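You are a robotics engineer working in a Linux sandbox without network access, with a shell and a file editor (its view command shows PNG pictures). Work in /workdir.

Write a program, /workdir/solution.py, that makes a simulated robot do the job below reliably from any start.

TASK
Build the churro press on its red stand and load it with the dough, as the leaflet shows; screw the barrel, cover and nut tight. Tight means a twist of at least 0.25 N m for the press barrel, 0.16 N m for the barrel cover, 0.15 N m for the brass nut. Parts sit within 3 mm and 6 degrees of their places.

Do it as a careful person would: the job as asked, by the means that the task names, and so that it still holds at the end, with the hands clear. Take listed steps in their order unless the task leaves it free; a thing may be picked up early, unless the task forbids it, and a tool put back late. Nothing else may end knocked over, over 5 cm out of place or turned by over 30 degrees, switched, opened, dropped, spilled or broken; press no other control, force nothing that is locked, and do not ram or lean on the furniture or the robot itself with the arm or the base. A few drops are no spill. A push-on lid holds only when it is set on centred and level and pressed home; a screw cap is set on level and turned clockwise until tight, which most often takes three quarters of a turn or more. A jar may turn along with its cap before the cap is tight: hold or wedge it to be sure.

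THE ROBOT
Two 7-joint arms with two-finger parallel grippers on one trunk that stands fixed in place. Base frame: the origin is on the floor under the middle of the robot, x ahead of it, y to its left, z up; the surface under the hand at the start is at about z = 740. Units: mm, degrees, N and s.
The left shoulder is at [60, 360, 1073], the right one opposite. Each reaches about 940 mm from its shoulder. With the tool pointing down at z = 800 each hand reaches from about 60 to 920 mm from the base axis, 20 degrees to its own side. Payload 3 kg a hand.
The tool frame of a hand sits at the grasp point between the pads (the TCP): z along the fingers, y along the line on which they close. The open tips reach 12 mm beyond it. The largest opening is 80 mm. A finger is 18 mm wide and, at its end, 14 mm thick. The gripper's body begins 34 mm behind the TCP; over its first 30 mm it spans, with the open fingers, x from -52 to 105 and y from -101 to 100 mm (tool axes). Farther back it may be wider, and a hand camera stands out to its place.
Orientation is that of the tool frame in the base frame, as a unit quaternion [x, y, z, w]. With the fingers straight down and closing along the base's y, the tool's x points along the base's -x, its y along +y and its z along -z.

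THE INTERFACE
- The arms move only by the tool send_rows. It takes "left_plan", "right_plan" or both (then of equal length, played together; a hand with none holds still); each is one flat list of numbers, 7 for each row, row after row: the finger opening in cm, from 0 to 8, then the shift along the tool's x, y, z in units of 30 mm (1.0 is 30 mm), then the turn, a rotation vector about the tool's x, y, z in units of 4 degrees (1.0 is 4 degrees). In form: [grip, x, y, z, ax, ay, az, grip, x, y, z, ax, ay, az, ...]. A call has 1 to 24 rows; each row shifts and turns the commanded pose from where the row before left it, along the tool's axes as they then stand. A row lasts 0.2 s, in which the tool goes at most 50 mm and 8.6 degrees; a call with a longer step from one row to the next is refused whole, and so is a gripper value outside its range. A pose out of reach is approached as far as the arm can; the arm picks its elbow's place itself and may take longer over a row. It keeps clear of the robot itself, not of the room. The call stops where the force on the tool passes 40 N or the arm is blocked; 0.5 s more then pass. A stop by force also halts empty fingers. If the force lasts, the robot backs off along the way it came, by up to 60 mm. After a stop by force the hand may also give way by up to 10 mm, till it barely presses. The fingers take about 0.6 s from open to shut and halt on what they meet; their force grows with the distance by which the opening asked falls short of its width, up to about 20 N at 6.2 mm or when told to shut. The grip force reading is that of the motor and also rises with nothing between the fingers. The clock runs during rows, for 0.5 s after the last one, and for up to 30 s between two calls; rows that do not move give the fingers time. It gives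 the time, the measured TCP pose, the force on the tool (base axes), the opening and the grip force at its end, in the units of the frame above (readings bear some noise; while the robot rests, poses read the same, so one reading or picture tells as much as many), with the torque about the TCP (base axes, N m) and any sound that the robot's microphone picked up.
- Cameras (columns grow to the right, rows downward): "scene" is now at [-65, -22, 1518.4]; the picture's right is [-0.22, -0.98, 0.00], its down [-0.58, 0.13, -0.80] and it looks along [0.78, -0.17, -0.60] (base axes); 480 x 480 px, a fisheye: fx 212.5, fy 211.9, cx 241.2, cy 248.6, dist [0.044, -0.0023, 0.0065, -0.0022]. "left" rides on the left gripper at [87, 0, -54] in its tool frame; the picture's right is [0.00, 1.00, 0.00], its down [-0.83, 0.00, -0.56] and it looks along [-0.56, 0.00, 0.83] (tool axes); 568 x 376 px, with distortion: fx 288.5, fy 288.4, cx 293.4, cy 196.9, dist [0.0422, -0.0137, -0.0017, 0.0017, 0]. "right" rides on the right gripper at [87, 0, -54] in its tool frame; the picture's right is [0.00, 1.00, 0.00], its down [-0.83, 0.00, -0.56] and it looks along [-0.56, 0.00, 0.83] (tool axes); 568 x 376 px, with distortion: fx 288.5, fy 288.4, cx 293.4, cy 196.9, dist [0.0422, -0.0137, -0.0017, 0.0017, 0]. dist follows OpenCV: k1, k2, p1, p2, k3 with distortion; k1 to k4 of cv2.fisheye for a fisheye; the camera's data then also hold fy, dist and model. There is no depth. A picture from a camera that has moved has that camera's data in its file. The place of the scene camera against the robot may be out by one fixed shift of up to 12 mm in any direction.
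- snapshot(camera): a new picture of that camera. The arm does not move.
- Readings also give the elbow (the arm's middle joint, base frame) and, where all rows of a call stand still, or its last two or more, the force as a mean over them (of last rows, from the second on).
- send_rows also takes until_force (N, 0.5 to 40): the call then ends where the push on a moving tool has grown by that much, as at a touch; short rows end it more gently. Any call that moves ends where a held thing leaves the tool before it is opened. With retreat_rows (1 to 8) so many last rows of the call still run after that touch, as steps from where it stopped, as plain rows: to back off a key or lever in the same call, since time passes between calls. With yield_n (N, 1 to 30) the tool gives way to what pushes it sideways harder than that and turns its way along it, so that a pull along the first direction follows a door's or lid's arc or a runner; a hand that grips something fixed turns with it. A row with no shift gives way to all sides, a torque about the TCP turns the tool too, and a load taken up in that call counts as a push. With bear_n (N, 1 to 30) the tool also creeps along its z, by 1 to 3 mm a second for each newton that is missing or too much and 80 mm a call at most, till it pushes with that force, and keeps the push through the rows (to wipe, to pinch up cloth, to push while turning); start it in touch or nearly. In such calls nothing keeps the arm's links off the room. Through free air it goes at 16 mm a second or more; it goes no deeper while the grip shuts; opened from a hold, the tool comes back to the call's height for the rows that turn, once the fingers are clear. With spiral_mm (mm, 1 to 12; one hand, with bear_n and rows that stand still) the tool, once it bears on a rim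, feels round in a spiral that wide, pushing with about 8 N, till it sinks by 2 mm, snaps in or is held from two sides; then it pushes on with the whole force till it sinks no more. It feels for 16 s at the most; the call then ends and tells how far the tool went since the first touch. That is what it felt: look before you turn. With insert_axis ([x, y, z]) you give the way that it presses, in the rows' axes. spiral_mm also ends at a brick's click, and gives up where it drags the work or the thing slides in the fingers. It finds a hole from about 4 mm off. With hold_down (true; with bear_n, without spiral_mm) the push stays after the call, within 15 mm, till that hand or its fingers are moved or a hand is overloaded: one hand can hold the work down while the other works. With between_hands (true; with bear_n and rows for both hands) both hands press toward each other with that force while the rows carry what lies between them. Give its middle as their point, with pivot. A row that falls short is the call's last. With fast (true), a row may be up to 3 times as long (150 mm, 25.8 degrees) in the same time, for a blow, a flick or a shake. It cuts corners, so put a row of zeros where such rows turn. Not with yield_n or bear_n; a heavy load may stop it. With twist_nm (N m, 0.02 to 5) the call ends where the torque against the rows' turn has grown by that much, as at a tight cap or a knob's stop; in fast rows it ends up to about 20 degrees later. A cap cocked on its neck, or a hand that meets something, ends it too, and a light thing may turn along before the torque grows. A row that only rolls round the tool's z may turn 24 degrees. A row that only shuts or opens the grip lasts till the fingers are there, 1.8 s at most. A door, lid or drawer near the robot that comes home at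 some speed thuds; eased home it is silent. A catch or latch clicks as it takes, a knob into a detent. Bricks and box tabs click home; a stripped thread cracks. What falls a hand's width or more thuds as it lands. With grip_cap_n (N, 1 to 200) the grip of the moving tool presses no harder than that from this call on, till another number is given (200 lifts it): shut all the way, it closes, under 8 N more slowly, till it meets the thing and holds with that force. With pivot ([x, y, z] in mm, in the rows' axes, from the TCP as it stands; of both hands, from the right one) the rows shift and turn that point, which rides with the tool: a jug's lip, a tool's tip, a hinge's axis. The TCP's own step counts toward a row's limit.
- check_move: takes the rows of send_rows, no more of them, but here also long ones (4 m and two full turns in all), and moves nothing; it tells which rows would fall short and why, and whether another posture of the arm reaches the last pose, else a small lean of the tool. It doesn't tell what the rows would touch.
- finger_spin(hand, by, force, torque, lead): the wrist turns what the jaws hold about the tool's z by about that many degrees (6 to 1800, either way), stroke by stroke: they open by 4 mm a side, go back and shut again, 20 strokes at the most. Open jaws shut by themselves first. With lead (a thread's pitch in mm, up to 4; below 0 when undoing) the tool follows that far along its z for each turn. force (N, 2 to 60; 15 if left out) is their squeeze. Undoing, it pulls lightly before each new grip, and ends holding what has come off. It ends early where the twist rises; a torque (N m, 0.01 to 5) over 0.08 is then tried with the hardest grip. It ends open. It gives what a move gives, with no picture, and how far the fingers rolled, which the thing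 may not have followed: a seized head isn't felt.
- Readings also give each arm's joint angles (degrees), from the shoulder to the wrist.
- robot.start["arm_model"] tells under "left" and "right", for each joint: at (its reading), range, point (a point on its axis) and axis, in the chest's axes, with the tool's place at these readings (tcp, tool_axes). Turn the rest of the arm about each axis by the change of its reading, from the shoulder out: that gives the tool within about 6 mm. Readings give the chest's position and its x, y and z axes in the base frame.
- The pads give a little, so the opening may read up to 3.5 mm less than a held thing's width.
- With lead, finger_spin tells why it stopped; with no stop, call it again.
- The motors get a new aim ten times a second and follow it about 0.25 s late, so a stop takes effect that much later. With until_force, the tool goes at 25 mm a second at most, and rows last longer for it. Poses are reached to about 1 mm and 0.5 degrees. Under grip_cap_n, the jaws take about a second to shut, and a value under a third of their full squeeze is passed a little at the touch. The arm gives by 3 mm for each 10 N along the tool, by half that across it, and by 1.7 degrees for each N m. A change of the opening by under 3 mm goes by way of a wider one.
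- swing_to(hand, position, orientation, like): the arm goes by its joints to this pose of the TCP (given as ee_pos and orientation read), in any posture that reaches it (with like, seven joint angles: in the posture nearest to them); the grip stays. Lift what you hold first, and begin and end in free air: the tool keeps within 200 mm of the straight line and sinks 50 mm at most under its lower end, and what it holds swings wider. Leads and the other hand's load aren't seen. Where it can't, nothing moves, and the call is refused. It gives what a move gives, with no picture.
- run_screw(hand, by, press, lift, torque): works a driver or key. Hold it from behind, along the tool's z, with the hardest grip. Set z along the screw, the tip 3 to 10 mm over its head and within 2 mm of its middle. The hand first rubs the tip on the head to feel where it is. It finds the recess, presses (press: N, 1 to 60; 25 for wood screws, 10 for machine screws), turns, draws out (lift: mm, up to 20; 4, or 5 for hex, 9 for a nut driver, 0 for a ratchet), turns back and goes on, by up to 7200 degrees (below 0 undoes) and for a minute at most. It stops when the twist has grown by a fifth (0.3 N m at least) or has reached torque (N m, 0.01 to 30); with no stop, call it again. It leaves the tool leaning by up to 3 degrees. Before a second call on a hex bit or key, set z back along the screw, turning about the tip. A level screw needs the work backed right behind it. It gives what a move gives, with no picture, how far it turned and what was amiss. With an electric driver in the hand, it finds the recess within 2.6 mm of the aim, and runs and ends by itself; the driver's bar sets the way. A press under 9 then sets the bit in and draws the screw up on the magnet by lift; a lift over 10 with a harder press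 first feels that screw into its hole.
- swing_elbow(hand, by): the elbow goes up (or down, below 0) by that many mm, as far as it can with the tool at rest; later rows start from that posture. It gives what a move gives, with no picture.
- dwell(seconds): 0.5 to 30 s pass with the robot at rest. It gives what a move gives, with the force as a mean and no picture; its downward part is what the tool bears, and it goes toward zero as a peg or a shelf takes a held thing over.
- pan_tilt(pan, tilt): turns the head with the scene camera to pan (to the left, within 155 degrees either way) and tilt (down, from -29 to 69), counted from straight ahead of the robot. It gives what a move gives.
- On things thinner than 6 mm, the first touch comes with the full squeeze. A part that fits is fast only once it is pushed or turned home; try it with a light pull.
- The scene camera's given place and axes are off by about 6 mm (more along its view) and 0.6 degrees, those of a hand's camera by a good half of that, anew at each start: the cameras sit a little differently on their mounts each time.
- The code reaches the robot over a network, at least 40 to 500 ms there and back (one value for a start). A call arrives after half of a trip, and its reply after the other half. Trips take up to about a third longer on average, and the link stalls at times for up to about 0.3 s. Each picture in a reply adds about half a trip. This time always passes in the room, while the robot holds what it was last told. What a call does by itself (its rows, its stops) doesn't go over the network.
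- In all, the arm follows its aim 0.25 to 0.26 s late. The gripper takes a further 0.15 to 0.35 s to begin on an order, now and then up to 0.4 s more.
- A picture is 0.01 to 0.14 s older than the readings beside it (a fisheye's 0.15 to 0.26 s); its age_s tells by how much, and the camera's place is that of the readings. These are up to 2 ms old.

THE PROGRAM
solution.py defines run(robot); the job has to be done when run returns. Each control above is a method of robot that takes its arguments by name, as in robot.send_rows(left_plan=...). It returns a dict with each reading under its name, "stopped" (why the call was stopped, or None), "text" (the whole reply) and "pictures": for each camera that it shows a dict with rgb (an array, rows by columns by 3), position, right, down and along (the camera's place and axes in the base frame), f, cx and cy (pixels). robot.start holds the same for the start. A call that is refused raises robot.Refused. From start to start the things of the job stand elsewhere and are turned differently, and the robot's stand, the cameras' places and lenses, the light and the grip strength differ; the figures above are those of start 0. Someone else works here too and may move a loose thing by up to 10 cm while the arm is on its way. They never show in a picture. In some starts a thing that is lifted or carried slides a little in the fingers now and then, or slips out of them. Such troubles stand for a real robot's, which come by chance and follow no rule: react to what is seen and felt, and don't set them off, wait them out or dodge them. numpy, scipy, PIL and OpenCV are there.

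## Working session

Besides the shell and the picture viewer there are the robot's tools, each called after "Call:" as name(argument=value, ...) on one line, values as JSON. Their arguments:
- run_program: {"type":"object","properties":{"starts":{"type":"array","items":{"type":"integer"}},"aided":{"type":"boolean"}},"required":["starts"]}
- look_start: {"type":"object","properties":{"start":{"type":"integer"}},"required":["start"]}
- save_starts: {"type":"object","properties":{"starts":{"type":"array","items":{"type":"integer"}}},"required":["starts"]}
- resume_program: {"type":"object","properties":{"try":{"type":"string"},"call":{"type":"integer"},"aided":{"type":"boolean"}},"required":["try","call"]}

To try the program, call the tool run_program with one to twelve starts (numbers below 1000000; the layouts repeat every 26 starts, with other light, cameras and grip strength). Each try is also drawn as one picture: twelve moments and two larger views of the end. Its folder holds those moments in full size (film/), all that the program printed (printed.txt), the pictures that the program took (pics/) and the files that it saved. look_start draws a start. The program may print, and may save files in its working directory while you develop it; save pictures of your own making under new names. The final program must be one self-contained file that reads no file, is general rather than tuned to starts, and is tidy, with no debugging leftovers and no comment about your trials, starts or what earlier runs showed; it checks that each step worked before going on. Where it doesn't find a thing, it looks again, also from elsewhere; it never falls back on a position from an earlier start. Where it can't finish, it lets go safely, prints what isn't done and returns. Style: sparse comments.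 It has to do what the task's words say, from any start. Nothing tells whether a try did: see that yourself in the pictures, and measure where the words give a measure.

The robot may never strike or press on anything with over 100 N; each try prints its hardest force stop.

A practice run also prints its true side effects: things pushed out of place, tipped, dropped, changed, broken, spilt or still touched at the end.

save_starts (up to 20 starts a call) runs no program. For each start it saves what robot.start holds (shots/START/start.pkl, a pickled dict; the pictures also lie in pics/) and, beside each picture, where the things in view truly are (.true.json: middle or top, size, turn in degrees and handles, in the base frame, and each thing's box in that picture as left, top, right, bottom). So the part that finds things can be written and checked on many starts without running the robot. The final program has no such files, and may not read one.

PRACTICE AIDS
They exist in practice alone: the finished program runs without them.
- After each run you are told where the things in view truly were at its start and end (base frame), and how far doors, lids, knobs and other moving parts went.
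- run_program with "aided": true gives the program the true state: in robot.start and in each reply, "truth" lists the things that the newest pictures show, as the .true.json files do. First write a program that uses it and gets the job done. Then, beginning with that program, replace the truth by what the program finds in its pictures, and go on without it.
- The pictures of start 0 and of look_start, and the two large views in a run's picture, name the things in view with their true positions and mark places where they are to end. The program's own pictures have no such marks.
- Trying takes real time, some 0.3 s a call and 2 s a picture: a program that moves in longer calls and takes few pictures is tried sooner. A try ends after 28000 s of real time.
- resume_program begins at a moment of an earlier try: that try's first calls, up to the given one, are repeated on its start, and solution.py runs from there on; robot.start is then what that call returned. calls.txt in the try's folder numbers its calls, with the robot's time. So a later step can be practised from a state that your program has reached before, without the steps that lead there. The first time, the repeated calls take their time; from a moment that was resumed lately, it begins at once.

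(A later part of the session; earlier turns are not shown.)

Call:
run_program(starts=[0,3,7,9,13,17], aided=true)

```text
start 0: the program ran to its end; ended at 340 s after 183 calls; force stops 0; side effects: none; picture: runs/028_start0/film.png
truly, at the start (base frame, mm): press stand middle [740.0, -176.0, 772.0], turned 143.0 degrees; nozzle collar middle [586.0, -191.0, 753.0], turned 84.0 degrees; star nozzle middle [666.0, -11.0, 747.0], turned -59.0 degrees; sealing ring middle [334.0, 160.0, 743.0], turned 57.0 degrees; dough roll middle [477.0, 207.0, 769.0], turned 79.0 degrees; press plunger middle [780.0, -17.0, 808.0], turned 139.0 degrees; wooden handle middle [665.0, -430.0, 747.0], turned -21.0 degrees; press barrel middle [581.0, 455.0, 797.0], turned -177.0 degrees; barrel cover middle [542.0, 74.0, 752.0], turned -20.0 degrees; brass nut middle [498.0, -150.0, 750.0], turned -156.0 degrees; dough board middle [660.0, 220.0, 746.0], turned -90.0 degrees; churro press leaflet middle [960.0, -74.0, 873.0], turned -90.0 degrees
truly, at the end (base frame, mm): press stand middle [740.0, -176.0, 772.0], turned 143.0 degrees; nozzle collar middle [531.0, -235.0, 753.0], turned 85.0 degrees; star nozzle middle [615.0, 5.0, 747.0], turned -59.0 degrees; sealing ring middle [417.0, 146.0, 743.0], turned 56.0 degrees; dough roll middle [518.0, 282.0, 769.0], turned 78.0 degrees; press plunger middle [474.0, -63.0, 808.0], turned 139.0 degrees; wooden handle middle [430.0, -280.0, 747.0], turned -30.0 degrees; press barrel middle [503.0, 229.0, 797.0], turned -177.0 degrees; barrel cover middle [575.0, 70.0, 752.0], turned -20.0 degrees; brass nut middle [395.0, 36.0, 750.0], turned -155.0 degrees
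trouble dough the dough is not where it was
DROP barrel cover h208 [550.  60. 971.] [([575.0, 70.0, 752.0], 0)]
DROP plunger h109 [490. -40. 965.] [([474.0, -63.0, 808.0], 0)]
DROP brass nut h191 [370.  60. 946.] [([395.0, 36.0, 750.0], 0)]
DROP press barrel h73 [490. 240. 903.] [([503.0, 229.0, 797.0], 0)]
trouble handle the right hand finds no clear way
DROP nozzle collar h91 [ 510. -220.  857.] [([531.0, -235.0, 753.0], 0)]
DROP star nozzle h58 [610. -20. 816.] [([615.0, 5.0, 747.0], 0)]
DROP sealing ring h69 [390. 120. 821.] [([417.0, 146.0, 743.0], 0)]
The press is built, loaded and screwed tight.
t=340 calls=183 cpu=32

start 3: the program ran to its end; ended at 344 s after 195 calls; force stops 0; side effects: none; picture: runs/028_start3/film.png
truly, at the start (base frame, mm): press stand middle [532.0, -123.0, 772.0], turned -94.0 degrees; nozzle collar middle [562.0, 78.0, 753.0], turned 177.0 degrees; star nozzle middle [619.0, 313.0, 747.0], turned -3.0 degrees; sealing ring middle [428.0, 65.0, 743.0], turned -172.0 degrees; dough roll middle [611.0, 384.0, 769.0], turned 29.0 degrees; press plunger middle [734.0, -74.0, 808.0], turned -135.0 degrees; wooden handle middle [449.0, -364.0, 747.0], turned 31.0 degrees; press barrel middle [767.0, 50.0, 797.0], turned -8.0 degrees; barrel cover middle [733.0, -385.0, 752.0], turned 155.0 degrees; brass nut middle [657.0, -284.0, 750.0], turned -7.0 degrees; dough board middle [710.0, 220.0, 746.0], turned -90.0 degrees
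truly, at the end (base frame, mm): press stand middle [532.0, -123.0, 772.0], turned -94.0 degrees; nozzle collar middle [545.0, 107.0, 753.0], turned 177.0 degrees; star nozzle middle [474.0, 157.0, 756.0], turned 3.0 degrees; sealing ring middle [501.0, 59.0, 743.0], turned -172.0 degrees; dough roll middle [448.0, 286.0, 769.0], turned 29.0 degrees; press plunger middle [365.0, 20.0, 808.0], turned -135.0 degrees; wooden handle middle [470.0, 178.0, 747.0], turned 32.0 degrees; press barrel middle [718.0, 20.0, 797.0], turned -8.0 degrees; barrel cover middle [620.0, 24.0, 752.0], turned 155.0 degrees; brass nut middle [575.0, 59.0, 750.0], turned -8.0 degrees
DROP nozzle collar h64 [550. 140. 829.] [([545.0, 107.0, 753.0], 0)]
DROP plunger h86 [370.   0. 942.] [([365.0, 20.0, 808.0], 0)]
DROP handle h190 [450. 180. 945.] [([470.0, 178.0, 747.0], 0)]
DROP press barrel h103 [710.  60. 932.] [([718.0, 20.0, 797.0], 0)]
DROP sealing ring h51 [490.  60. 805.] [([501.0, 59.0, 743.0], 0)]
DROP barrel cover h142 [590.  60. 905.] [([620.0, 24.0, 752.0], 0)]
DROP dough h99 [430. 280. 897.] [([448.0, 286.0, 769.0], 0)]
DROP brass nut h175 [550.  40. 930.] [([575.0, 59.0, 750.0], 0)]
DROP star nozzle h76 [510. 160. 834.] [([474.0, 157.0, 756.0], 40)]
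The press is built, loaded and screwed tight.
t=344 calls=195 cpu=29

start 7: the program ran to its end; ended at 310 s after 159 calls; force stops 0; side effects: press plunger on the floor; press plunger was dropped, not set down; press barrel was dropped, not set down; press dough was dropped, not set down; picture: runs/028_start7/film.png
truly, at the start (base frame, mm): press stand middle [588.0, 21.0, 772.0], turned 53.0 degrees; nozzle collar middle [768.0, 2.0, 753.0], turned -112.0 degrees; star nozzle middle [757.0, 320.0, 747.0], turned 170.0 degrees; sealing ring middle [437.0, 198.0, 743.0], turned -9.0 degrees; dough roll middle [513.0, 276.0, 769.0], turned -71.0 degrees; press plunger middle [768.0, -204.0, 808.0], turned 179.0 degrees; wooden handle middle [474.0, -385.0, 747.0], turned 126.0 degrees; press barrel middle [537.0, 369.0, 797.0], turned -77.0 degrees; barrel cover middle [596.0, -309.0, 752.0], turned -109.0 degrees; brass nut middle [563.0, -193.0, 750.0], turned 41.0 degrees; dough board middle [710.0, 220.0, 746.0], turned -90.0 degrees
truly, at the end (base frame, mm): press stand middle [588.0, 21.0, 772.0], turned 53.0 degrees; nozzle collar middle [538.0, 309.0, 753.0], turned -84.0 degrees; star nozzle middle [382.0, 255.0, 747.0], turned 170.0 degrees; sealing ring middle [448.0, 163.0, 743.0], turned -9.0 degrees; dough roll middle [378.0, 69.0, 769.0], turned -71.0 degrees; wooden handle middle [430.0, -67.0, 747.0], turned 125.0 degrees; press barrel middle [386.0, -189.0, 770.0], turned -3.0 degrees; barrel cover middle [596.0, -309.0, 752.0], turned -109.0 degrees; brass nut middle [563.0, -193.0, 750.0], turned 41.0 degrees
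DROP dough h138 [370.  80. 935.] [([378.0, 69.0, 769.0], 0)]
DROP sealing ring h70 [470. 200. 823.] [([448.0, 163.0, 743.0], 0)]
DROP press barrel h77 [ 390. -140.  907.] [([386.0, -189.0, 770.0], 89)]
DROP handle h190 [390. -60. 945.] [([431.0, -67.0, 747.0], 0)]
DROP nozzle collar h70 [530. 300. 838.] [([538.0, 309.0, 753.0], 0)]
DROP plunger h154 [ 370.  -60. 1009.] [([542.0, 186.0, 14.0], 100)]
DROP star nozzle h83 [370. 260. 842.] [([382.0, 255.0, 747.0], 0)]
trouble barrel cover the left hand finds no clear way
trouble brass nut the left hand finds no clear way
The press is built, loaded and screwed tight.
t=310 calls=159 cpu=32

start 9: the program ran to its end; ended at 335 s after 206 calls; force stops 0; side effects: press lid was dropped, not set down; press nut was dropped, not set down; press die was dropped, not set down; press dough was dropped, not set down; press plunger was dropped, not set down; picture: runs/028_start9/film.png
truly, at the start (base frame, mm): press stand middle [526.0, -90.0, 772.0], turned -135.0 degrees; nozzle collar middle [558.0, 194.0, 753.0], turned 80.0 degrees; star nozzle middle [792.0, 69.0, 747.0], turned 40.0 degrees; sealing ring middle [633.0, 411.0, 743.0], turned 2.0 degrees; dough roll middle [554.0, 367.0, 769.0], turned 153.0 degrees; press plunger middle [713.0, 4.0, 808.0], turned 149.0 degrees; wooden handle middle [709.0, -322.0, 747.0], turned -84.0 degrees; press barrel middle [697.0, 176.0, 797.0], turned 146.0 degrees; barrel cover middle [546.0, 68.0, 752.0], turned -161.0 degrees; brass nut middle [764.0, -279.0, 750.0], turned -35.0 degrees; dough board middle [760.0, 320.0, 746.0], turned -90.0 degrees
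truly, at the end (base frame, mm): press stand middle [526.0, -90.0, 772.0], turned -135.0 degrees; nozzle collar middle [474.0, 139.0, 753.0], turned 77.0 degrees; star nozzle middle [403.0, 126.0, 747.0], turned 36.0 degrees; sealing ring middle [499.0, 257.0, 743.0], turned 3.0 degrees; dough roll middle [430.0, 547.0, 762.0], turned -79.0 degrees; press plunger middle [571.0, 135.0, 808.0], turned 150.0 degrees; wooden handle middle [414.0, 64.0, 755.0], turned -84.0 degrees; press barrel middle [401.0, 210.0, 797.0], turned 146.0 degrees; barrel cover middle [690.0, -10.0, 752.0], turned -161.0 degrees
DROP dough h206 [ 430.  200. 1004.] [([430.0, 547.0, 762.0], 90)]
DROP brass nut h271 [ 370.   20. 1026.] [([362.0, 28.0, 750.0], 0)]
DROP star nozzle h117 [430. 120. 874.] [([403.0, 126.0, 747.0], 0)]
DROP nozzle collar h102 [490. 160. 868.] [([474.0, 139.0, 753.0], 0)]
DROP handle h229 [410.  60. 983.] [([414.0, 64.0, 755.0], 8)]
DROP sealing ring h56 [510. 300. 809.] [([499.0, 257.0, 743.0], 0)]
DROP plunger h172 [ 550.  140. 1028.] [([571.0, 135.0, 808.0], 0)]
DROP barrel cover h288 [ 710.   20. 1050.] [([690.0, -10.0, 752.0], 0)]
DROP press barrel h94 [370. 240. 923.] [([401.0, 210.0, 797.0], 0)]
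The press is built, loaded and screwed tight.
t=335 calls=206 cpu=31

start 13: the program ran to its end; ended at 323 s after 190 calls; force stops 0; side effects: press dough was dropped, not set down; press plunger was dropped, not set down; press lid was dropped, not set down; press nut was dropped, not set down; picture: runs/028_start13/film.png
truly, at the start (base frame, mm): press stand middle [697.0, 44.0, 772.0], turned 0.0 degrees; nozzle collar middle [550.0, -152.0, 753.0], turned 158.0 degrees; star nozzle middle [719.0, 328.0, 747.0], turned -108.0 degrees; sealing ring middle [524.0, 326.0, 743.0], turned 100.0 degrees; dough roll middle [566.0, 249.0, 769.0], turned -164.0 degrees; press plunger middle [702.0, -455.0, 808.0], turned -45.0 degrees; wooden handle middle [602.0, -318.0, 747.0], turned -162.0 degrees; press barrel middle [483.0, 128.0, 797.0], turned -126.0 degrees; barrel cover middle [423.0, -237.0, 752.0], turned -12.0 degrees; brass nut middle [406.0, -425.0, 750.0], turned 148.0 degrees; dough board middle [660.0, 220.0, 746.0], turned -90.0 degrees
truly, at the end (base frame, mm): press stand middle [697.0, 44.0, 772.0], turned 0.0 degrees; nozzle collar middle [551.0, -176.0, 753.0], turned 157.0 degrees; star nozzle middle [540.0, 93.0, 747.0], turned -108.0 degrees; sealing ring middle [384.0, 79.0, 743.0], turned 100.0 degrees; dough roll middle [466.0, -14.0, 769.0], turned -162.0 degrees; press plunger middle [460.0, -273.0, 808.0], turned -44.0 degrees; wooden handle middle [517.0, -93.0, 747.0], turned -138.0 degrees; press barrel middle [479.0, 186.0, 797.0], turned -129.0 degrees; barrel cover middle [369.0, -142.0, 752.0], turned -4.0 degrees; brass nut middle [430.0, -151.0, 750.0], turned 148.0 degrees
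DROP barrel cover h259 [ 370. -120. 1020.] [([369.0, -142.0, 752.0], 0)]
DROP dough h134 [450. -40. 932.] [([466.0, -14.0, 769.0], 0)]
DROP nozzle collar h61 [ 550. -180.  827.] [([551.0, -176.0, 753.0], 0)]
DROP plunger h201 [ 450. -240. 1057.] [([460.0, -273.0, 808.0], 0)]
DROP press barrel h121 [470. 180. 950.] [([479.0, 187.0, 797.0], 0)]
DROP brass nut h132 [ 450. -140.  888.] [([431.0, -151.0, 750.0], 0)]
DROP star nozzle h53 [530.  80. 811.] [([540.0, 93.0, 747.0], 0)]
DROP sealing ring h68 [370.  80. 821.] [([384.0, 79.0, 743.0], 0)]
DROP handle h298 [ 470. -140. 1053.] [([517.0, -93.0, 747.0], 180)]
The press is built, loaded and screwed tight.
t=323 calls=190 cpu=31

start 17: the program ran to its end; ended at 342 s after 182 calls; force stops 0; side effects: press lid was dropped, not set down; press dough was dropped, not set down; press nut was dropped, not set down; picture: runs/028_start17/film.png
truly, at the start (base frame, mm): press stand middle [725.0, -130.0, 772.0], turned 169.0 degrees; nozzle collar middle [461.0, 4.0, 753.0], turned 145.0 degrees; star nozzle middle [585.0, -143.0, 747.0], turned 159.0 degrees; sealing ring middle [564.0, 367.0, 743.0], turned -137.0 degrees; dough roll middle [752.0, 158.0, 769.0], turned 83.0 degrees; press plunger middle [578.0, -19.0, 808.0], turned 43.0 degrees; wooden handle middle [660.0, -311.0, 747.0], turned -84.0 degrees; press barrel middle [698.0, 48.0, 797.0], turned 60.0 degrees; barrel cover middle [483.0, -186.0, 752.0], turned -44.0 degrees; brass nut middle [598.0, -274.0, 750.0], turned -37.0 degrees; dough board middle [660.0, 170.0, 746.0], turned -90.0 degrees
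truly, at the end (base frame, mm): press stand middle [725.0, -130.0, 772.0], turned 169.0 degrees; nozzle collar middle [408.0, -35.0, 753.0], turned 145.0 degrees; star nozzle middle [585.0, -143.0, 747.0], turned 159.0 degrees; sealing ring middle [581.0, 270.0, 743.0], turned -136.0 degrees; dough roll middle [611.0, 23.0, 769.0], turned 83.0 degrees; press plunger middle [525.0, -143.0, 769.0], turned 14.0 degrees; wooden handle middle [352.0, -102.0, 747.0], turned -87.0 degrees; press barrel middle [466.0, 157.0, 797.0], turned 58.0 degrees; barrel cover middle [500.0, -159.0, 752.0], turned -44.0 degrees; brass nut middle [423.0, -286.0, 750.0], turned -36.0 degrees
DROP barrel cover h197 [ 470. -180.  960.] [([500.0, -159.0, 752.0], 0)]
DROP handle h184 [ 370. -100.  938.] [([352.0, -102.0, 747.0], 0)]
DROP press barrel h74 [470. 140. 902.] [([465.0, 141.0, 797.0], 0)]
DROP brass nut h153 [ 410. -240.  908.] [([423.0, -286.0, 750.0], 0)]
DROP plunger h92 [550. -60. 948.] [([525.0, -143.0, 769.0], 85)]
DROP nozzle collar h47 [410.   0. 813.] [([408.0, -35.0, 753.0], 0)]
trouble star nozzle no hand can get there
DROP dough h193 [590.  40. 989.] [([611.0, 23.0, 769.0], 0)]
DROP sealing ring h94 [550. 300. 848.] [([581.0, 270.0, 743.0], 0)]
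The press is built, loaded and screwed tight.
t=342 calls=182 cpu=31
```

```bash
cd /workdir && cat build.sh ed.py && wc -l src/*.py && cat src/f_task.py
```

```text
#!/bin/sh
cd /workdir; cat src/[a-f]_*.py > solution.py
[ "$1" = final ] || cat devhooks.py >> solution.py
python -c "import ast;ast.parse(open('/workdir/solution.py').read())"; wc -l solution.py
def sub(f,a,b):
    s=open(f).read(); assert s.count(a)==1,(f,a,s.count(a)); open(f,'w').write(s.replace(a,b))
def cut(f,a,b,new):
    s=open(f).read(); assert s.count(a)==1,(f,a,s.count(a)); i=s.index(a); j=s.index(b,i) if b else len(s); open(f,'w').write(s[:i]+new+s[j:])
A,B,C,D,E,F=['/workdir/src/'+n for n in ('a_base.py','b_shapes.py','c_vision.py','d_motion.py','e_plan.py','f_task.py')]
  101 src/a_base.py
  210 src/b_shapes.py
  462 src/c_vision.py
  243 src/d_motion.py
  340 src/e_plan.py
  414 src/f_task.py
 1770 total


# ---------------------------------------------------------------- the job

VIEWPOINTS = [[(430, 440, 1120, 0, 15), (430, 130, 1120, 0, 15), (660, 90, 1080, 25, 0), (680, 470, 1080, -35, 0)],
              [(380, 300, 1080, 50, 10), (520, 60, 1090, -50, 20), (700, 200, 1080, -90, 10), (640, 520, 1060, 40, 15)],
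              [(330, 420, 1000, -60, 20), (380, 60, 1080, 70, 25), (700, 60, 1080, 80, 25), (740, 400, 1040, 0, 20)]]
SLIDE = 6.5  # a load that stops this little short of its seat has slid down in the fingers
PUSH = 2.5  # how far the arm is flexed to press on a part while screwing it


class Job:
    def __init__(self, robot):
        self.link = Link(robot)
        self.arms = [Arm(self.link, name) for name in ('left', 'right')]
        self.cameras = {arm.name: Camera() for arm in self.arms}
        self.scene = Scene()
        self.plan = Planner(self.scene, self.arms)
        self.done = []

    # Getting about and looking

    def park(self, arm):
        if not arm.aim.near(arm.rest, 10, 5):
            arm.move(*self.plan.route(arm, arm.rest), speed=45)
            arm.arrive()

    def travel(self, arm, goal):
        other = self.plan.partner(arm)
        if not other.busy:
            self.park(other)
        if arm.aim.near(goal, 10, 8):
            arm.move(goal)
        else:
            arm.move(*self.plan.route(arm, goal), speed=30 if arm.load else 45)
        arm.arrive()

    def photograph(self, arm):
        picture = self.link('snapshot', camera=arm.name)['pictures'][arm.name]
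        if arm.load:
            self.scene.bodies[arm.load.shape] = arm.load.moved(arm.frame)
        return View(self.cameras[arm.name], picture, arm.frame, arm.opening)

    def photographs(self, arm, poses):
        """Pictures from those of the poses that the arm can get to."""
        views = []
        for pose in poses:
            try:
                self.travel(arm, pose)
            except Trouble:
                continue
            views.append(self.photograph(arm))
        return views

    def survey(self):
        """Looks over the table, from new places each time, until everything is found."""
        views = []
        for viewpoints in VIEWPOINTS:
            for arm in self.arms:
                arm.jaws = 80.0
                views += self.photographs(arm, [Pose(vec(x, arm.side * y, z), arm.side * yaw, tilt)
                                                for x, y, z, yaw, tilt in viewpoints])
            self.scene.find_all(views)
            if not set(self.scene.missing) - {BOARD}:
                return views
        raise Trouble('not found: ' + ', '.join(shape.name for shape in self.scene.missing))

    def get_bearings(self):
        views = self.survey()
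        self.scene.calibrate(views)
        above = self.scene.on_axis(170)
        for arm in reversed(self.arms):
            heading = arm.kin.heading(above)
            views += self.photographs(arm, [Pose(above, heading + arm.side * yaw) for yaw in (-110, -20, 70)])
        self.scene.calibrate(views)

    def look(self, arm, wanted):
        """Updates the scene from where the hand is; `wanted` is a loose part or the stand."""
        scene, view = self.scene, self.photograph(arm)
        if wanted is STAND and not scene.track_press(view):
            raise Trouble('the stand is not where it was')
        if wanted in scene.loose and not scene.track(wanted, view):
            del scene.bodies[wanted]
            raise Trouble(f'the {wanted.name} is not where it was')
        scene.notice_changes(view, wanted, arm.load and arm.load.shape)

    def approach(self, choose, wanted):
        """Hovers over the chosen place until a look from there no longer changes the choice."""
        last = None
        for _ in range(6):
            move = choose()
            if not move:
                raise Trouble('no hand can get there')
            if last and move.arm is last.arm and move.hover.near(last.hover, 7, 8):
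                return move
            if not move.arm.load:
                move.arm.jaws = move.opening
            self.travel(move.arm, move.hover)
            self.look(move.arm, wanted)
            last = move
        raise Trouble('things keep moving')

    # Picking up and setting down

    def close_on(self, move, body):
        arm = move.arm
        arm.jaws = move.opening
        arm.settle(move.hover)
        if arm.feel(move.pose, force=7) and arm.aim.pos[2] > move.pose.pos[2] + 2:
            raise Trouble(f'the fingers met something on the way to the {body.shape.name}')
        self.shut(arm, body)

    def shut(self, arm, body):
        arm.play([0])
        if not -4.5 < arm.opening - span(gripped(body, arm.aim)) < 4:
            raise Trouble(f'the fingers closed on {arm.opening:.0f} mm instead of on the {body.shape.name}')

    def take(self, part, destination):
        move = self.approach(lambda: self.plan.grasp(part, destination), part)
        arm = move.arm
        self.close_on(move, move.body)
        arm.load = gripped(move.body, arm.pose)
        arm.move(move.pose.raised(6), move.hover)
        return arm

    def let_go(self, arm, opening, height):
        if arm.load:
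            self.scene.bodies[arm.load.shape] = arm.load.moved(arm.frame)
        arm.load, arm.busy = None, False
        clear = arm.aim.raised(5)
        arm.play([opening, *line(arm.aim, clear, clear.at(max(height, clear.pos[2])), speed=25)])

    def put_down(self, arm):
        part = arm.load.shape
        move = self.approach(lambda: self.plan.spot(arm, arm.load), None)
        arm.move(move.hover)
        arm.feel(move.pose.raised(-4), force=4, slowest=2)
        if arm.pose.pos[2] > move.pose.pos[2] + 2 * SLIDE:
            raise Trouble(f'something lies where the {part.name} was to be put')
        self.let_go(arm, move.opening, arm.load.moved(arm.frame).cloud[:, 2].max() + 30)
        body = self.scene.bodies[part]
        self.scene.bodies[part] = resting(part, about_z(body.frame.yaw) if body.frame.lean < 45 else body.frame.rot, body.middle)

    def set_aside(self, part):
        self.put_down(self.take(part, self.plan.spot))

    def make_room(self):
        for part in self.scene.loose:
            if self.plan.shut_in(part):
                self.free(part)
                if self.plan.shut_in(part):
                    self.set_aside(part)

    def rake(self, part):
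        move = self.approach(lambda: self.plan.raking(part), part)
        arm = move.arm
        arm.settle(move.hover)
        if arm.feel(move.pose, force=5) or arm.feel(move.pose.shifted(move.body.middle - self.scene.bodies[part].middle), force=8):
            raise Trouble(f'the fingers met something while drawing the {part.name} nearer')
        self.scene.bodies[part] = move.body
        arm.move(arm.aim.at(move.hover.pos[2]))

    def free(self, part):
        for _ in range(5):
            if self.plan.grasp(part, self.plan.spot):
                return
            out_of_reach = not self.plan.grasp(part, None, self.scene.others(*self.scene.loose))
            if out_of_reach and self.plan.raking(part):
                self.rake(part)
            elif blocker := self.plan.blocker(part):
                self.set_aside(blocker)
        raise Trouble(f'no hand can get at the {part.name}')

    # Mounting

    def lower(self, move):
        """Lowers the load onto its seat, feeling for the way in, and tells whether it got there."""
        arm, goal = move.arm, move.pose
        part = arm.load.shape
        square = 13 * (part is HANDLE)

        def gap():
            return arm.pose.pos[2] - goal.pos[2]

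        arm.settle(move.hover.raised(-10))
        for _ in range(3):
            arm.feel(arm.aim.at(goal.pos[2] - 4), force=4, slowest=1.2)
            stuck = gap()
            if stuck < SLIDE + square:
                break
            arm.bear_down([arm.aim] * 4, 6, spiral_mm=3.5)
            if gap() > stuck - 2:
                return False
        while SLIDE < gap() < SLIDE + square and arm.aim.yaw > move.end_yaw + 5:
            arm.bear_down(line(arm.aim, arm.aim._replace(yaw=max(move.end_yaw, arm.aim.yaw - 30)), spin=1.5), 4)
        if part in (NOZZLE, BARREL, COVER) and 1.2 < gap() < SLIDE:
            arm.wiggle()
            arm.feel(arm.aim.at(goal.pos[2] - 4), force=4, slowest=1.2)
        return gap() < SLIDE

    def insert(self, arm):
        part = arm.load.shape
        for _ in range(2):
            move = self.approach(lambda: self.plan.seat(arm, arm.load), STAND)
            if self.lower(move):
                break
            arm.move(arm.aim.at(move.hover.pos[2]), speed=12)
        else:
            raise Trouble(f'the {part.name} does not go into its place')
        if part.thread:
            arm.load, self.scene.bodies[part] = None, self.scene.seated(part)
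            self.scene.mounted.append(part)
            arm.move(arm.aim._replace(tilt=move.pose.tilt))
            self.stroke(arm, part, move.end_yaw)
        else:
            self.let_go(arm, move.opening, max(self.scene.top, TABLE + part.seat + part.height) + 50)
            self.check(arm, part)
            self.scene.mounted.append(part)

    def check(self, arm, part):
        view = self.photograph(arm)
        self.scene.track_press(view)
        if part in (DOUGH, PLUNGER):
            self.scene.bodies[part] = self.scene.seated(part)
        elif not self.scene.confirm(part, view):
            raise Trouble(f'the {part.name} does not show in its place')

    def mount(self, part):
        for _ in range(3):
            if self.plan.grasp(part, self.plan.seat):
                break
            self.free(part)
            if not self.plan.grasp(part, self.plan.seat):
                self.set_aside(part)
        self.insert(self.take(part, self.plan.seat))

    # Screwing

    def wind_up(self, arm, wanted, end_yaw):
        """Turns on in small steps while the thread resists, and tells whether it reached the wanted twist."""
        twists = []
        while arm.aim.yaw > end_yaw - 6:
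            arm.play([arm.aim._replace(yaw=arm.aim.yaw - 2.5)])
            twists.append(arm.read('wrist_torque')[2])
            if len(twists) > 1 and np.mean(twists[-2:]) > wanted or len(twists) > 11 and np.mean(twists[-10:]) > wanted - 0.06:
                return True
            if len(twists) > 3 and max(twists[-3:]) < wanted / 3:
                break
        return False

    def stroke(self, arm, part, end_yaw):
        """Pushes on the gripped part and turns it clockwise to that yaw. Tells whether it got tight."""
        pitch, wanted, speed = part.thread
        push = PUSH
        while arm.aim.yaw > end_yaw + 3:
            start = arm.aim.raised(-push)
            end = start._replace(yaw=end_yaw).raised(-pitch * (start.yaw - end_yaw) / 360)
            if not arm.send([start, *roll(start, end, speed)[:-1], end.raised(push)], twist_nm=0.85 * wanted):
                break
            arm.move(arm.aim._replace(tilt=start.tilt))
            if self.wind_up(arm, wanted, end_yaw):
                return True
            push = 0
        return False

    def grip_to_turn(self, part, least=30):
        """Grips a mounted part at the start of a stroke and returns the move."""
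        move = self.plan.screwing(part, least=least)
        if not move:
            raise Trouble(f'no hand can turn the {part.name}')
        arm = move.arm
        move = move._replace(pose=move.pose.raised(1 + part.thread.pitch * (move.pose.yaw - move.end_yaw) / 360))
        if arm.aim._replace(yaw=move.pose.yaw).near(move.pose, 14, 3):
            self.regrip(move, part)
            return move
        self.clear_press()
        arm.jaws = move.opening
        self.travel(arm, move.hover)
        self.look(arm, STAND)
        axis = self.scene.on_axis(0)[:2]
        move = move._replace(pose=move.pose._replace(pos=vec(axis, move.pose.pos[2])),
                             hover=move.hover._replace(pos=vec(axis, move.hover.pos[2])))
        self.close_on(move, self.scene.seated(part))
        return move

    def regrip(self, move, part):
        """Winds the opened hand back round the part and grips it again."""
        arm = move.arm
        centred = move.pose._replace(yaw=arm.aim.yaw)
        arm.play([move.opening, centred, *roll(centred, move.pose, 22)])
        arm.arrive()
        self.shut(arm, self.scene.seated(part))

    def clear_press(self):
        for arm in self.arms:
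            if not arm.busy and norm(arm.aim.pos[:2] - self.scene.on_axis(0)[:2]) < 70:
                self.let_go(arm, max(arm.jaws, arm.opening + 13), self.scene.top + 40)

    def screw(self, part, most, least=30):
        """Turns a mounted part by at most that many degrees. Returns the arm and whether it got tight."""
        move, turned = self.grip_to_turn(part, least), 0
        while not self.stroke(move.arm, part, move.end_yaw):
            turned += move.pose.yaw - move.end_yaw
            if turned >= most:
                return move.arm, False
            self.regrip(move, part)
        return move.arm, True

    def tighten(self, part):
        arm, tight = self.screw(part, 360 * (part.sink / part.thread.pitch + 2))
        self.clear_press()
        if not tight:
            raise Trouble(f'the {part.name} does not get tight')
        self.check(arm, part)

    def turn_handle(self, yaw, within):
        """Turns the handle to that yaw by the nut, which takes it along once it has run down."""
        for _ in range(12):
            move = self.grip_to_turn(NUT)
            arm = move.arm
            for _ in range(2):
                self.scene.bodies[HANDLE] = self.scene.handle_on_press(self.photograph(arm))
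                behind = (self.scene.bodies[HANDLE].frame.yaw - yaw + within) % 180 - within
                if behind < within:
                    return self.clear_press()
                arm.play(roll(arm.aim, arm.aim._replace(yaw=max(move.end_yaw, arm.aim.yaw - behind)), 7))
        raise Trouble('the handle does not turn into place')

    def tighten_nut(self):
        """The plunger turns freely, so one hand holds the handle while the other tightens the nut."""
        run = 360 * NUT.sink / NUT.thread.pitch
        self.screw(NUT, run - 200)
        move = self.plan.steadying(self.scene.bodies[STAND].frame.yaw + np.arange(0, 180, 15))
        if not move:
            raise Trouble('no hand can hold the handle')
        self.turn_handle(move.pose.yaw, 6)
        move = self.plan.steadying([self.scene.bodies[HANDLE].frame.yaw])
        if not move:
            raise Trouble('no hand can hold the handle as it lies')
        helper = move.arm
        helper.jaws = move.opening
        self.travel(helper, move.hover)
        self.close_on(move, self.scene.bodies[HANDLE])
        helper.busy = True
        arm, tight = self.screw(NUT, run + 400, least=20)
        self.clear_press()
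        self.park(arm)
        self.let_go(helper, move.opening, move.hover.pos[2])
        if not tight:
            raise Trouble('the brass nut does not get tight')

    # Keeping going

    def free_hands(self):
        """Puts down what is held and takes the hands clear, the one that steadies the handle last."""
        for arm in sorted(self.arms, key=lambda arm: arm.busy):
            if arm.dropped:
                self.scene.bodies.pop(arm.load.shape, None)
                arm.load = None
            if arm.load:
                self.put_down(arm)
            elif not arm.aim.near(arm.rest, 10, 5):
                at_press = STAND in self.scene.bodies and norm(arm.aim.pos[:2] - self.scene.on_axis(0)[:2]) < 70
                height = self.scene.top + 40 if at_press else min(arm.aim.pos[2] + 40, 1000)
                self.let_go(arm, max(arm.jaws, arm.opening + 13), height)
            if self.plan.partner(arm).busy:
                self.park(arm)

    def persist(self, what, action, attempts=6):
        for attempt in range(attempts):
            try:
                if attempt:
                    self.free_hands()
                    if set(self.scene.missing) - {BOARD}:
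                        self.survey()
                self.plan.vary(0.5 * attempt)
                return action()
            except Trouble as trouble:
                print(f'{what}: {trouble}')
        raise Trouble(f'gave up on this step: {what}')

    def step(self, part):
        if part not in self.scene.mounted:
            if part in (COLLAR, BARREL):
                self.make_room()
            self.mount(part)
        if part is NUT:
            self.tighten_nut()
        elif part.thread:
            self.tighten(part)

    def work(self):
        self.persist('finding the parts', self.get_bearings, 2)
        for part in STEPS:
            self.persist(part.name, lambda: self.step(part))
            self.done.append(part.name)
        self.persist('lining up the handle', lambda: self.turn_handle(self.scene.bodies[STAND].frame.yaw, 2.5))

    def withdraw(self):
        for action in (self.free_hands, *(lambda arm=arm: self.park(arm) for arm in self.arms)):
            try:
                action()
            except Trouble as trouble:
                print(f'withdrawing: {trouble}')


def run(robot):
    job = Job(robot)
    try:
        job.work()
        print('The press is built, loaded and screwed tight.')
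    except Trouble as trouble:
        print(f'{trouble}. Not done:', ', '.join(part.name for part in STEPS if part.name not in job.done))
    job.withdraw()
```

```bash
cd /workdir && cat src/a_base.py src/b_shapes.py
```

```text
"""Builds the churro press on its stand, following the ten steps of the leaflet."""
from collections import namedtuple
from functools import cache, cached_property
from itertools import product

import cv2
import numpy as np
from scipy import ndimage
from scipy.spatial import cKDTree
from scipy.spatial.transform import Rotation

TABLE = 740.0
UP = np.array([0.0, 0.0, 1.0])


class Trouble(Exception):
    """A step did not go as planned."""


def vec(*values):
    return np.hstack(values).astype(float)


def norm(v):
    return np.linalg.norm(v, axis=-1)


def unit(v):
    return v / (norm(v)[..., None] + 1e-12)


def wrap(angle, period=360.0):
    return (angle + period / 2) % period - period / 2


def turn(rotvec):
    return Rotation.from_rotvec(rotvec, degrees=True).as_matrix()


def rotvec(matrix):
    return Rotation.from_matrix(matrix).as_rotvec(degrees=True)


def about_z(angle):
    c, s = np.cos(np.radians(angle)), np.sin(np.radians(angle))
    return np.array([[c, -s, 0], [s, c, 0], [0, 0, 1]])


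def about_y(angle):
    c, s = np.cos(np.radians(angle)), np.sin(np.radians(angle))
    return np.array([[c, 0, s], [0, 1, 0], [-s, 0, c]])


def bearing(v):
    return float(np.degrees(np.arctan2(v[1], v[0])))


class Frame(namedtuple('Frame', 'pos rot')):
    def points(self, local):
        return local @ self.rot.T + self.pos

    def local(self, points):
        return (points - self.pos) @ self.rot

    def then(self, other):
        return Frame(self.points(other.pos), self.rot @ other.rot)

    def inverse(self):
        return Frame(-self.pos @ self.rot, self.rot.T)

    @property
    def yaw(self):
        return bearing(self.rot[:, 0])

    @property
    def lean(self):
        return float(np.degrees(np.arccos(np.clip(self.rot[2, 2], -1, 1))))


class Pose(namedtuple('Pose', 'pos yaw tilt', defaults=[0.0])):
    """A tool pose whose fingers close level. Yaw is not wrapped; a positive tilt raises the camera."""

    @property
    def frame(self):
        return Frame(self.pos, about_z(self.yaw) @ about_y(self.tilt + 180))

    def at(self, z):
        return self._replace(pos=vec(self.pos[:2], z))

    def shifted(self, shift):
        return self._replace(pos=self.pos + shift)

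    def raised(self, dz):
        return self.at(self.pos[2] + dz)

    def near(self, other, shift, angle):
        return norm(self.pos - other.pos) < shift and np.hypot(self.yaw - other.yaw, self.tilt - other.tilt) < angle

    def towards(self, other, t):
        return Pose(*(a + (b - a) * t for a, b in zip(self, other)))



# ---------------------------------------------------------------- the shapes of things

RED, ORANGE, BRASS, GREY, BROWN, CREAM, SHINY, HAND, NOTHING = range(9)


def segment(a, b, step):
    count = max(1, int(round(norm(b - a) / step)))
    return a + (np.arange(count)[:, None] + 0.5) / count * (b - a), np.tile((b - a) / norm(b - a), (count, 1))


def stacked(rows):
    return tuple(np.concatenate(column) for column in zip(*rows))


class Solid(namedtuple('Solid', 'colour middle half round bore bevel')):
    """An upright box, cylinder or tube with rounded edges."""

    def distance(self, points):
        q = np.abs(points - self.middle)
        if self.round:
            radial = norm(q[..., :2])
            across = np.maximum(radial - self.half[0], self.bore - radial) if self.bore else radial - self.half[0]
            q = np.stack([across, q[..., 2] - self.half[2]], -1)
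        else:
            q = q - self.half
        return norm(np.maximum(q, 0)) + np.minimum(q.max(-1), 0)

    def entry(self, eye, rays):
        """Where each ray from the eye first meets the solid, as a multiple of the ray."""
        eye = eye - self.middle
        rays = np.where(np.abs(rays) < 1e-9, 1e-9, rays).T
        ends = (-self.half - eye)[:, None] / rays, (self.half - eye)[:, None] / rays
        first, last = np.minimum(*ends).max(0), np.maximum(*ends).min(0)
        if self.round:
            flat = rays[0] ** 2 + rays[1] ** 2
            nearest = -(eye[:2] @ rays[:2]) / flat
            miss = eye[:2] @ eye[:2] / flat - nearest ** 2
            outer, inner = (np.sqrt(np.maximum(r ** 2 / flat - miss, 0)) for r in (self.half[0], self.bore))
            first, last = np.maximum(first, nearest - outer), np.minimum(last, nearest + outer)
            first = np.where(np.abs(first - nearest) < inner, nearest + inner, first)
        return np.where((first < last) & (last > 0), first, np.inf)

    @property
    def corners(self):
        return self.half * [[1, 1, 0], [-1, 1, 0], [-1, -1, 0], [1, -1, 0]]

    def outline(self, step, radius=None):
        """Points round the cross-section, and the directions along it."""
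        if not self.round:
            return stacked(segment(a, b, step) for a, b in zip(self.corners, np.roll(self.corners, -1, 0)))
        radius = radius or self.half[0]
        angle = np.linspace(0, 2 * np.pi, max(8, int(2 * np.pi * radius / step)), endpoint=False)
        cos, sin = np.cos(angle), np.sin(angle)
        return radius * np.c_[cos, sin, 0 * cos], np.c_[-sin, cos, 0 * cos]

    def rims(self, step):
        """Points on the level edges, the directions along them, and the corners that rounding takes off."""
        loops = [(*self.outline(step), 1)] + ([(*self.outline(step, self.bore), 0)] if self.bore else [])
        return stacked((points + self.middle + self.half * UP * end, along,
                        outer * self.bevel * (np.cross(along, UP) + UP * end))
                       for points, along, outer in loops for end in (1, -1))

    def flanks(self, eye, step):
        feet, bevel = self.corners, self.bevel
        if self.round:
            toward = (eye - self.middle) * [1, 1, 0]
            reach = max(norm(toward), self.half[0])
            spread = np.degrees(np.arccos(self.half[0] / reach))
            feet, bevel = [about_z(side * spread) @ toward * self.half[0] / reach for side in (1, -1)], 0
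        points, along = segment(self.middle - self.half * UP, self.middle + self.half * UP, step)
        return stacked((points + foot, along, 0 * points + bevel * np.sign(foot)) for foot in feet)

    def skin(self, step):
        rise = self.half * UP
        wall = self.outline(step)[0] + segment(-rise, rise, step)[0][:, None]
        if self.round:
            radii = segment(vec(self.bore, 0, 0), self.half * [1, 0, 0], step)[0][:, 0]
            face = np.vstack([self.outline(step, radius)[0] for radius in radii])
        else:
            x, y = (segment(-self.half * axis, self.half * axis, step)[0] for axis in np.eye(3)[:2])
            face = (x + y[:, None]).reshape(-1, 3)
        return np.vstack([wall.reshape(-1, 3), face + rise, face - rise]) + self.middle


def tube(colour, width, low, high, bore=0.0, x=0.0, bevel=0.5):
    return Solid(colour, vec(x, 0, (low + high) / 2), vec(width, width, high - low) / 2, True, bore / 2, bevel)


def block(colour, *ranges, bevel=0.5):
    return Solid(colour, np.mean(ranges, 1), np.abs(np.diff(ranges)[:, 0]) / 2, False, 0.0, bevel)


class Shape:
    """Solids that make up one thing. Its frame lies in the middle of its underside; `period` is the
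    turn after which it looks the same, 0 for a round thing."""

    def __init__(self, name, solids, period=0):
        self.name, self.solids, self.period = name, solids, period
        self.colour = min(s.colour for s in solids)
        self.height = max(s.middle[2] + s.half[2] for s in solids)
        self.radius = max(norm(s.middle[:2]) + (s.half[0] if s.round else norm(s.half[:2])) for s in solids)
        self.size = np.hypot(self.radius, self.height / 2)
        self.step = float(np.clip(self.size / 16, 2, 12))

    @cached_property
    def rims(self):
        return stacked(s.rims(self.step) for s in self.solids)

    @cached_property
    def skin(self):
        skin = np.vstack([s.skin(self.step * 1.6) for s in self.solids])
        return skin[self.distance(skin) > -0.1]

    @cached_property
    def cloud(self):
        return np.vstack([self.skin, self.rims[0][::2]])

    def distance(self, points):
        return np.min([s.distance(points) for s in self.solids], 0)


Thread = namedtuple('Thread', 'pitch twist speed')  # mm a turn, N m aimed for, degrees a row


class Part(Shape):
    """A thing to mount. It is gripped with the fingertips `tips` above its underside, is set on
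    `seat` above the table, and then drops or is screwed down by `sink`."""

    def __init__(self, name, solids, tips, seat, sink=0.0, period=0, thread=None):
        super().__init__(name, solids, period)
        self.tips, self.seat, self.sink, self.thread = tips, seat, sink, thread


class Body(namedtuple('Body', 'shape frame')):
    @property
    def middle(self):
        return self.frame.points(UP * self.shape.height / 2)

    @property
    def cloud(self):
        return self.frame.points(self.shape.cloud)

    def moved(self, motion):
        return Body(self.shape, motion.then(self.frame))

    def distance(self, points):
        return self.shape.distance(self.frame.local(points))

    def edges(self, eye):
        flanks = [s.flanks(self.frame.local(eye), self.shape.step) for s in self.shape.solids]
        points, along, corners = stacked([self.shape.rims] + flanks)
        return self.frame.points(points), along @ self.frame.rot.T, corners @ self.frame.rot.T


def cast(bodies, eye, rays):
    """For each ray, how far it gets, the body that it meets and the colour there."""
    depth, owner, colour = np.full(len(rays), np.inf), np.full(len(rays), -1), np.full(len(rays), NOTHING)
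    units = rays / norm(rays)[:, None]
    for number, body in enumerate(bodies):
        offset = body.middle - eye
        near = np.flatnonzero(offset @ offset - (units @ offset) ** 2 < body.shape.size ** 2)
        for solid in body.shape.solids if len(near) else []:
            entry = solid.entry(body.frame.local(eye), rays[near] @ body.frame.rot)
            first = entry < depth[near]
            depth[near[first]], owner[near[first]], colour[near[first]] = entry[first], number, solid.colour
    return depth, owner, colour


STAND = Shape('stand', [block(RED, (-80, 80), (-60, 60), (0, 16), bevel=3)] + [
    tube(SHINY, *size, x=x) for x in (-50, 50) for size in ((18, 16, 46), (8, 46, 63))], 180)
COLLAR = Part('nozzle collar', [
    block(GREY, (-62, -28), (-11, 11), (0, 12)), block(GREY, (28, 62), (-11, 11), (0, 12)),
    tube(GREY, 60, 0, 12, 46), tube(GREY, 47.5, 1, 26, 37.5), tube(GREY, 40, 0, 22, 24),
    tube(SHINY, 9.6, 11.9, 12.1, x=-50, bevel=0), tube(SHINY, 9.6, 11.9, 12.1, x=50, bevel=0)],
    tips=13.5, seat=46, period=180)
NOZZLE = Part('star nozzle', [tube(BRASS, 36, 0, 14, bevel=1)], tips=5.5, seat=68)
RING = Part('sealing ring', [tube(ORANGE, 59, 0, 6, 49.5)], tips=1.5, seat=58)
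BARREL = Part('press barrel', [tube(SHINY, 58, 0, 107, 50), tube(RED, 62, 107, 114, 51)],
              tips=77, seat=70, sink=6, thread=Thread(2.0, 0.39, 7.5))
DOUGH = Part('dough', [tube(CREAM, 43, 0, 58, bevel=4)], tips=45, seat=135, sink=53)
PLUNGER = Part('plunger', [tube(GREY, 47, 0, 12), tube(SHINY, 10, 12, 107), tube(SHINY, 8.5, 107, 120),
                           tube(SHINY, 6, 120, 135.5)], tips=104, seat=140)
COVER = Part('barrel cover', [tube(SHINY, 47, 0, 8, 11.5), tube(RED, 60, 8, 24, 11.5, bevel=1.5)],
             tips=10, seat=175, sink=6, thread=Thread(2.0, 0.29, 7.5))
HANDLE = Part('handle', [block(BROWN, (-60, 60), (-12, 12), (0, 14), bevel=1),
                         block(BROWN, (-4.3, 4.3), (-4.3, 4.3), (13.9, 14.1), bevel=0)],
              tips=2, seat=248, period=180)
NUT = Part('brass nut', [tube(BRASS, 14, 0, 4), tube(BRASS, 25.2, 4, 18, bevel=1)],
           tips=3.5, seat=267.8, sink=5.8, thread=Thread(1.0, 0.27, 18))
STEPS = [COLLAR, NOZZLE, RING, BARREL, DOUGH, PLUNGER, COVER, HANDLE, NUT]

BOARD = Shape('dough board', [block(GREY, (-55, 55), (-50, 50), (0, 12))], 180)
LEAFLET = Shape('leaflet', [block(GREY, (0, 130), (-220, 220), (0, 300))], 360)
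BACK_SHELF = Shape('back of the counter', [block(GREY, (945, 1000), (-720, 720), (TABLE, TABLE + 135))])
LEAFLET_FOOT = Shape('leaflet', [block(GREY, (0, 40), (-210, 210), (0, 1)),
                                 block(SHINY, (40, 60), (-230, 230), (0, 1))], 360)


@cache
def fingers(opening):
    ranges = [((-9.5, 9.5), (-1, 15), (2, 12)), ((-9.5, 9.5), (-2, 19), (-10, 2)),
              ((-10, 10), (0, 29), (-22, -10)), ((-11, 11), (2, 40), (-34, -22))]
    return [block(HAND, x, side * (opening / 2 + np.array(y)), z) for x, y, z in ranges for side in (1, -1)]


PALM = [block(HAND, (-21, 21), (-104, 104), (-52, -34)), block(HAND, (-33, 33), (-104, 104), (-150, -52)),
        block(HAND, (-53, -30), (-20, 20), (-85, -44)), block(HAND, (30, 80), (-18, 18), (-102, -70)),
        block(HAND, (76, 113), (-24, 24), (-86, -48)), tube(HAND, 100, -270, -105)]
```

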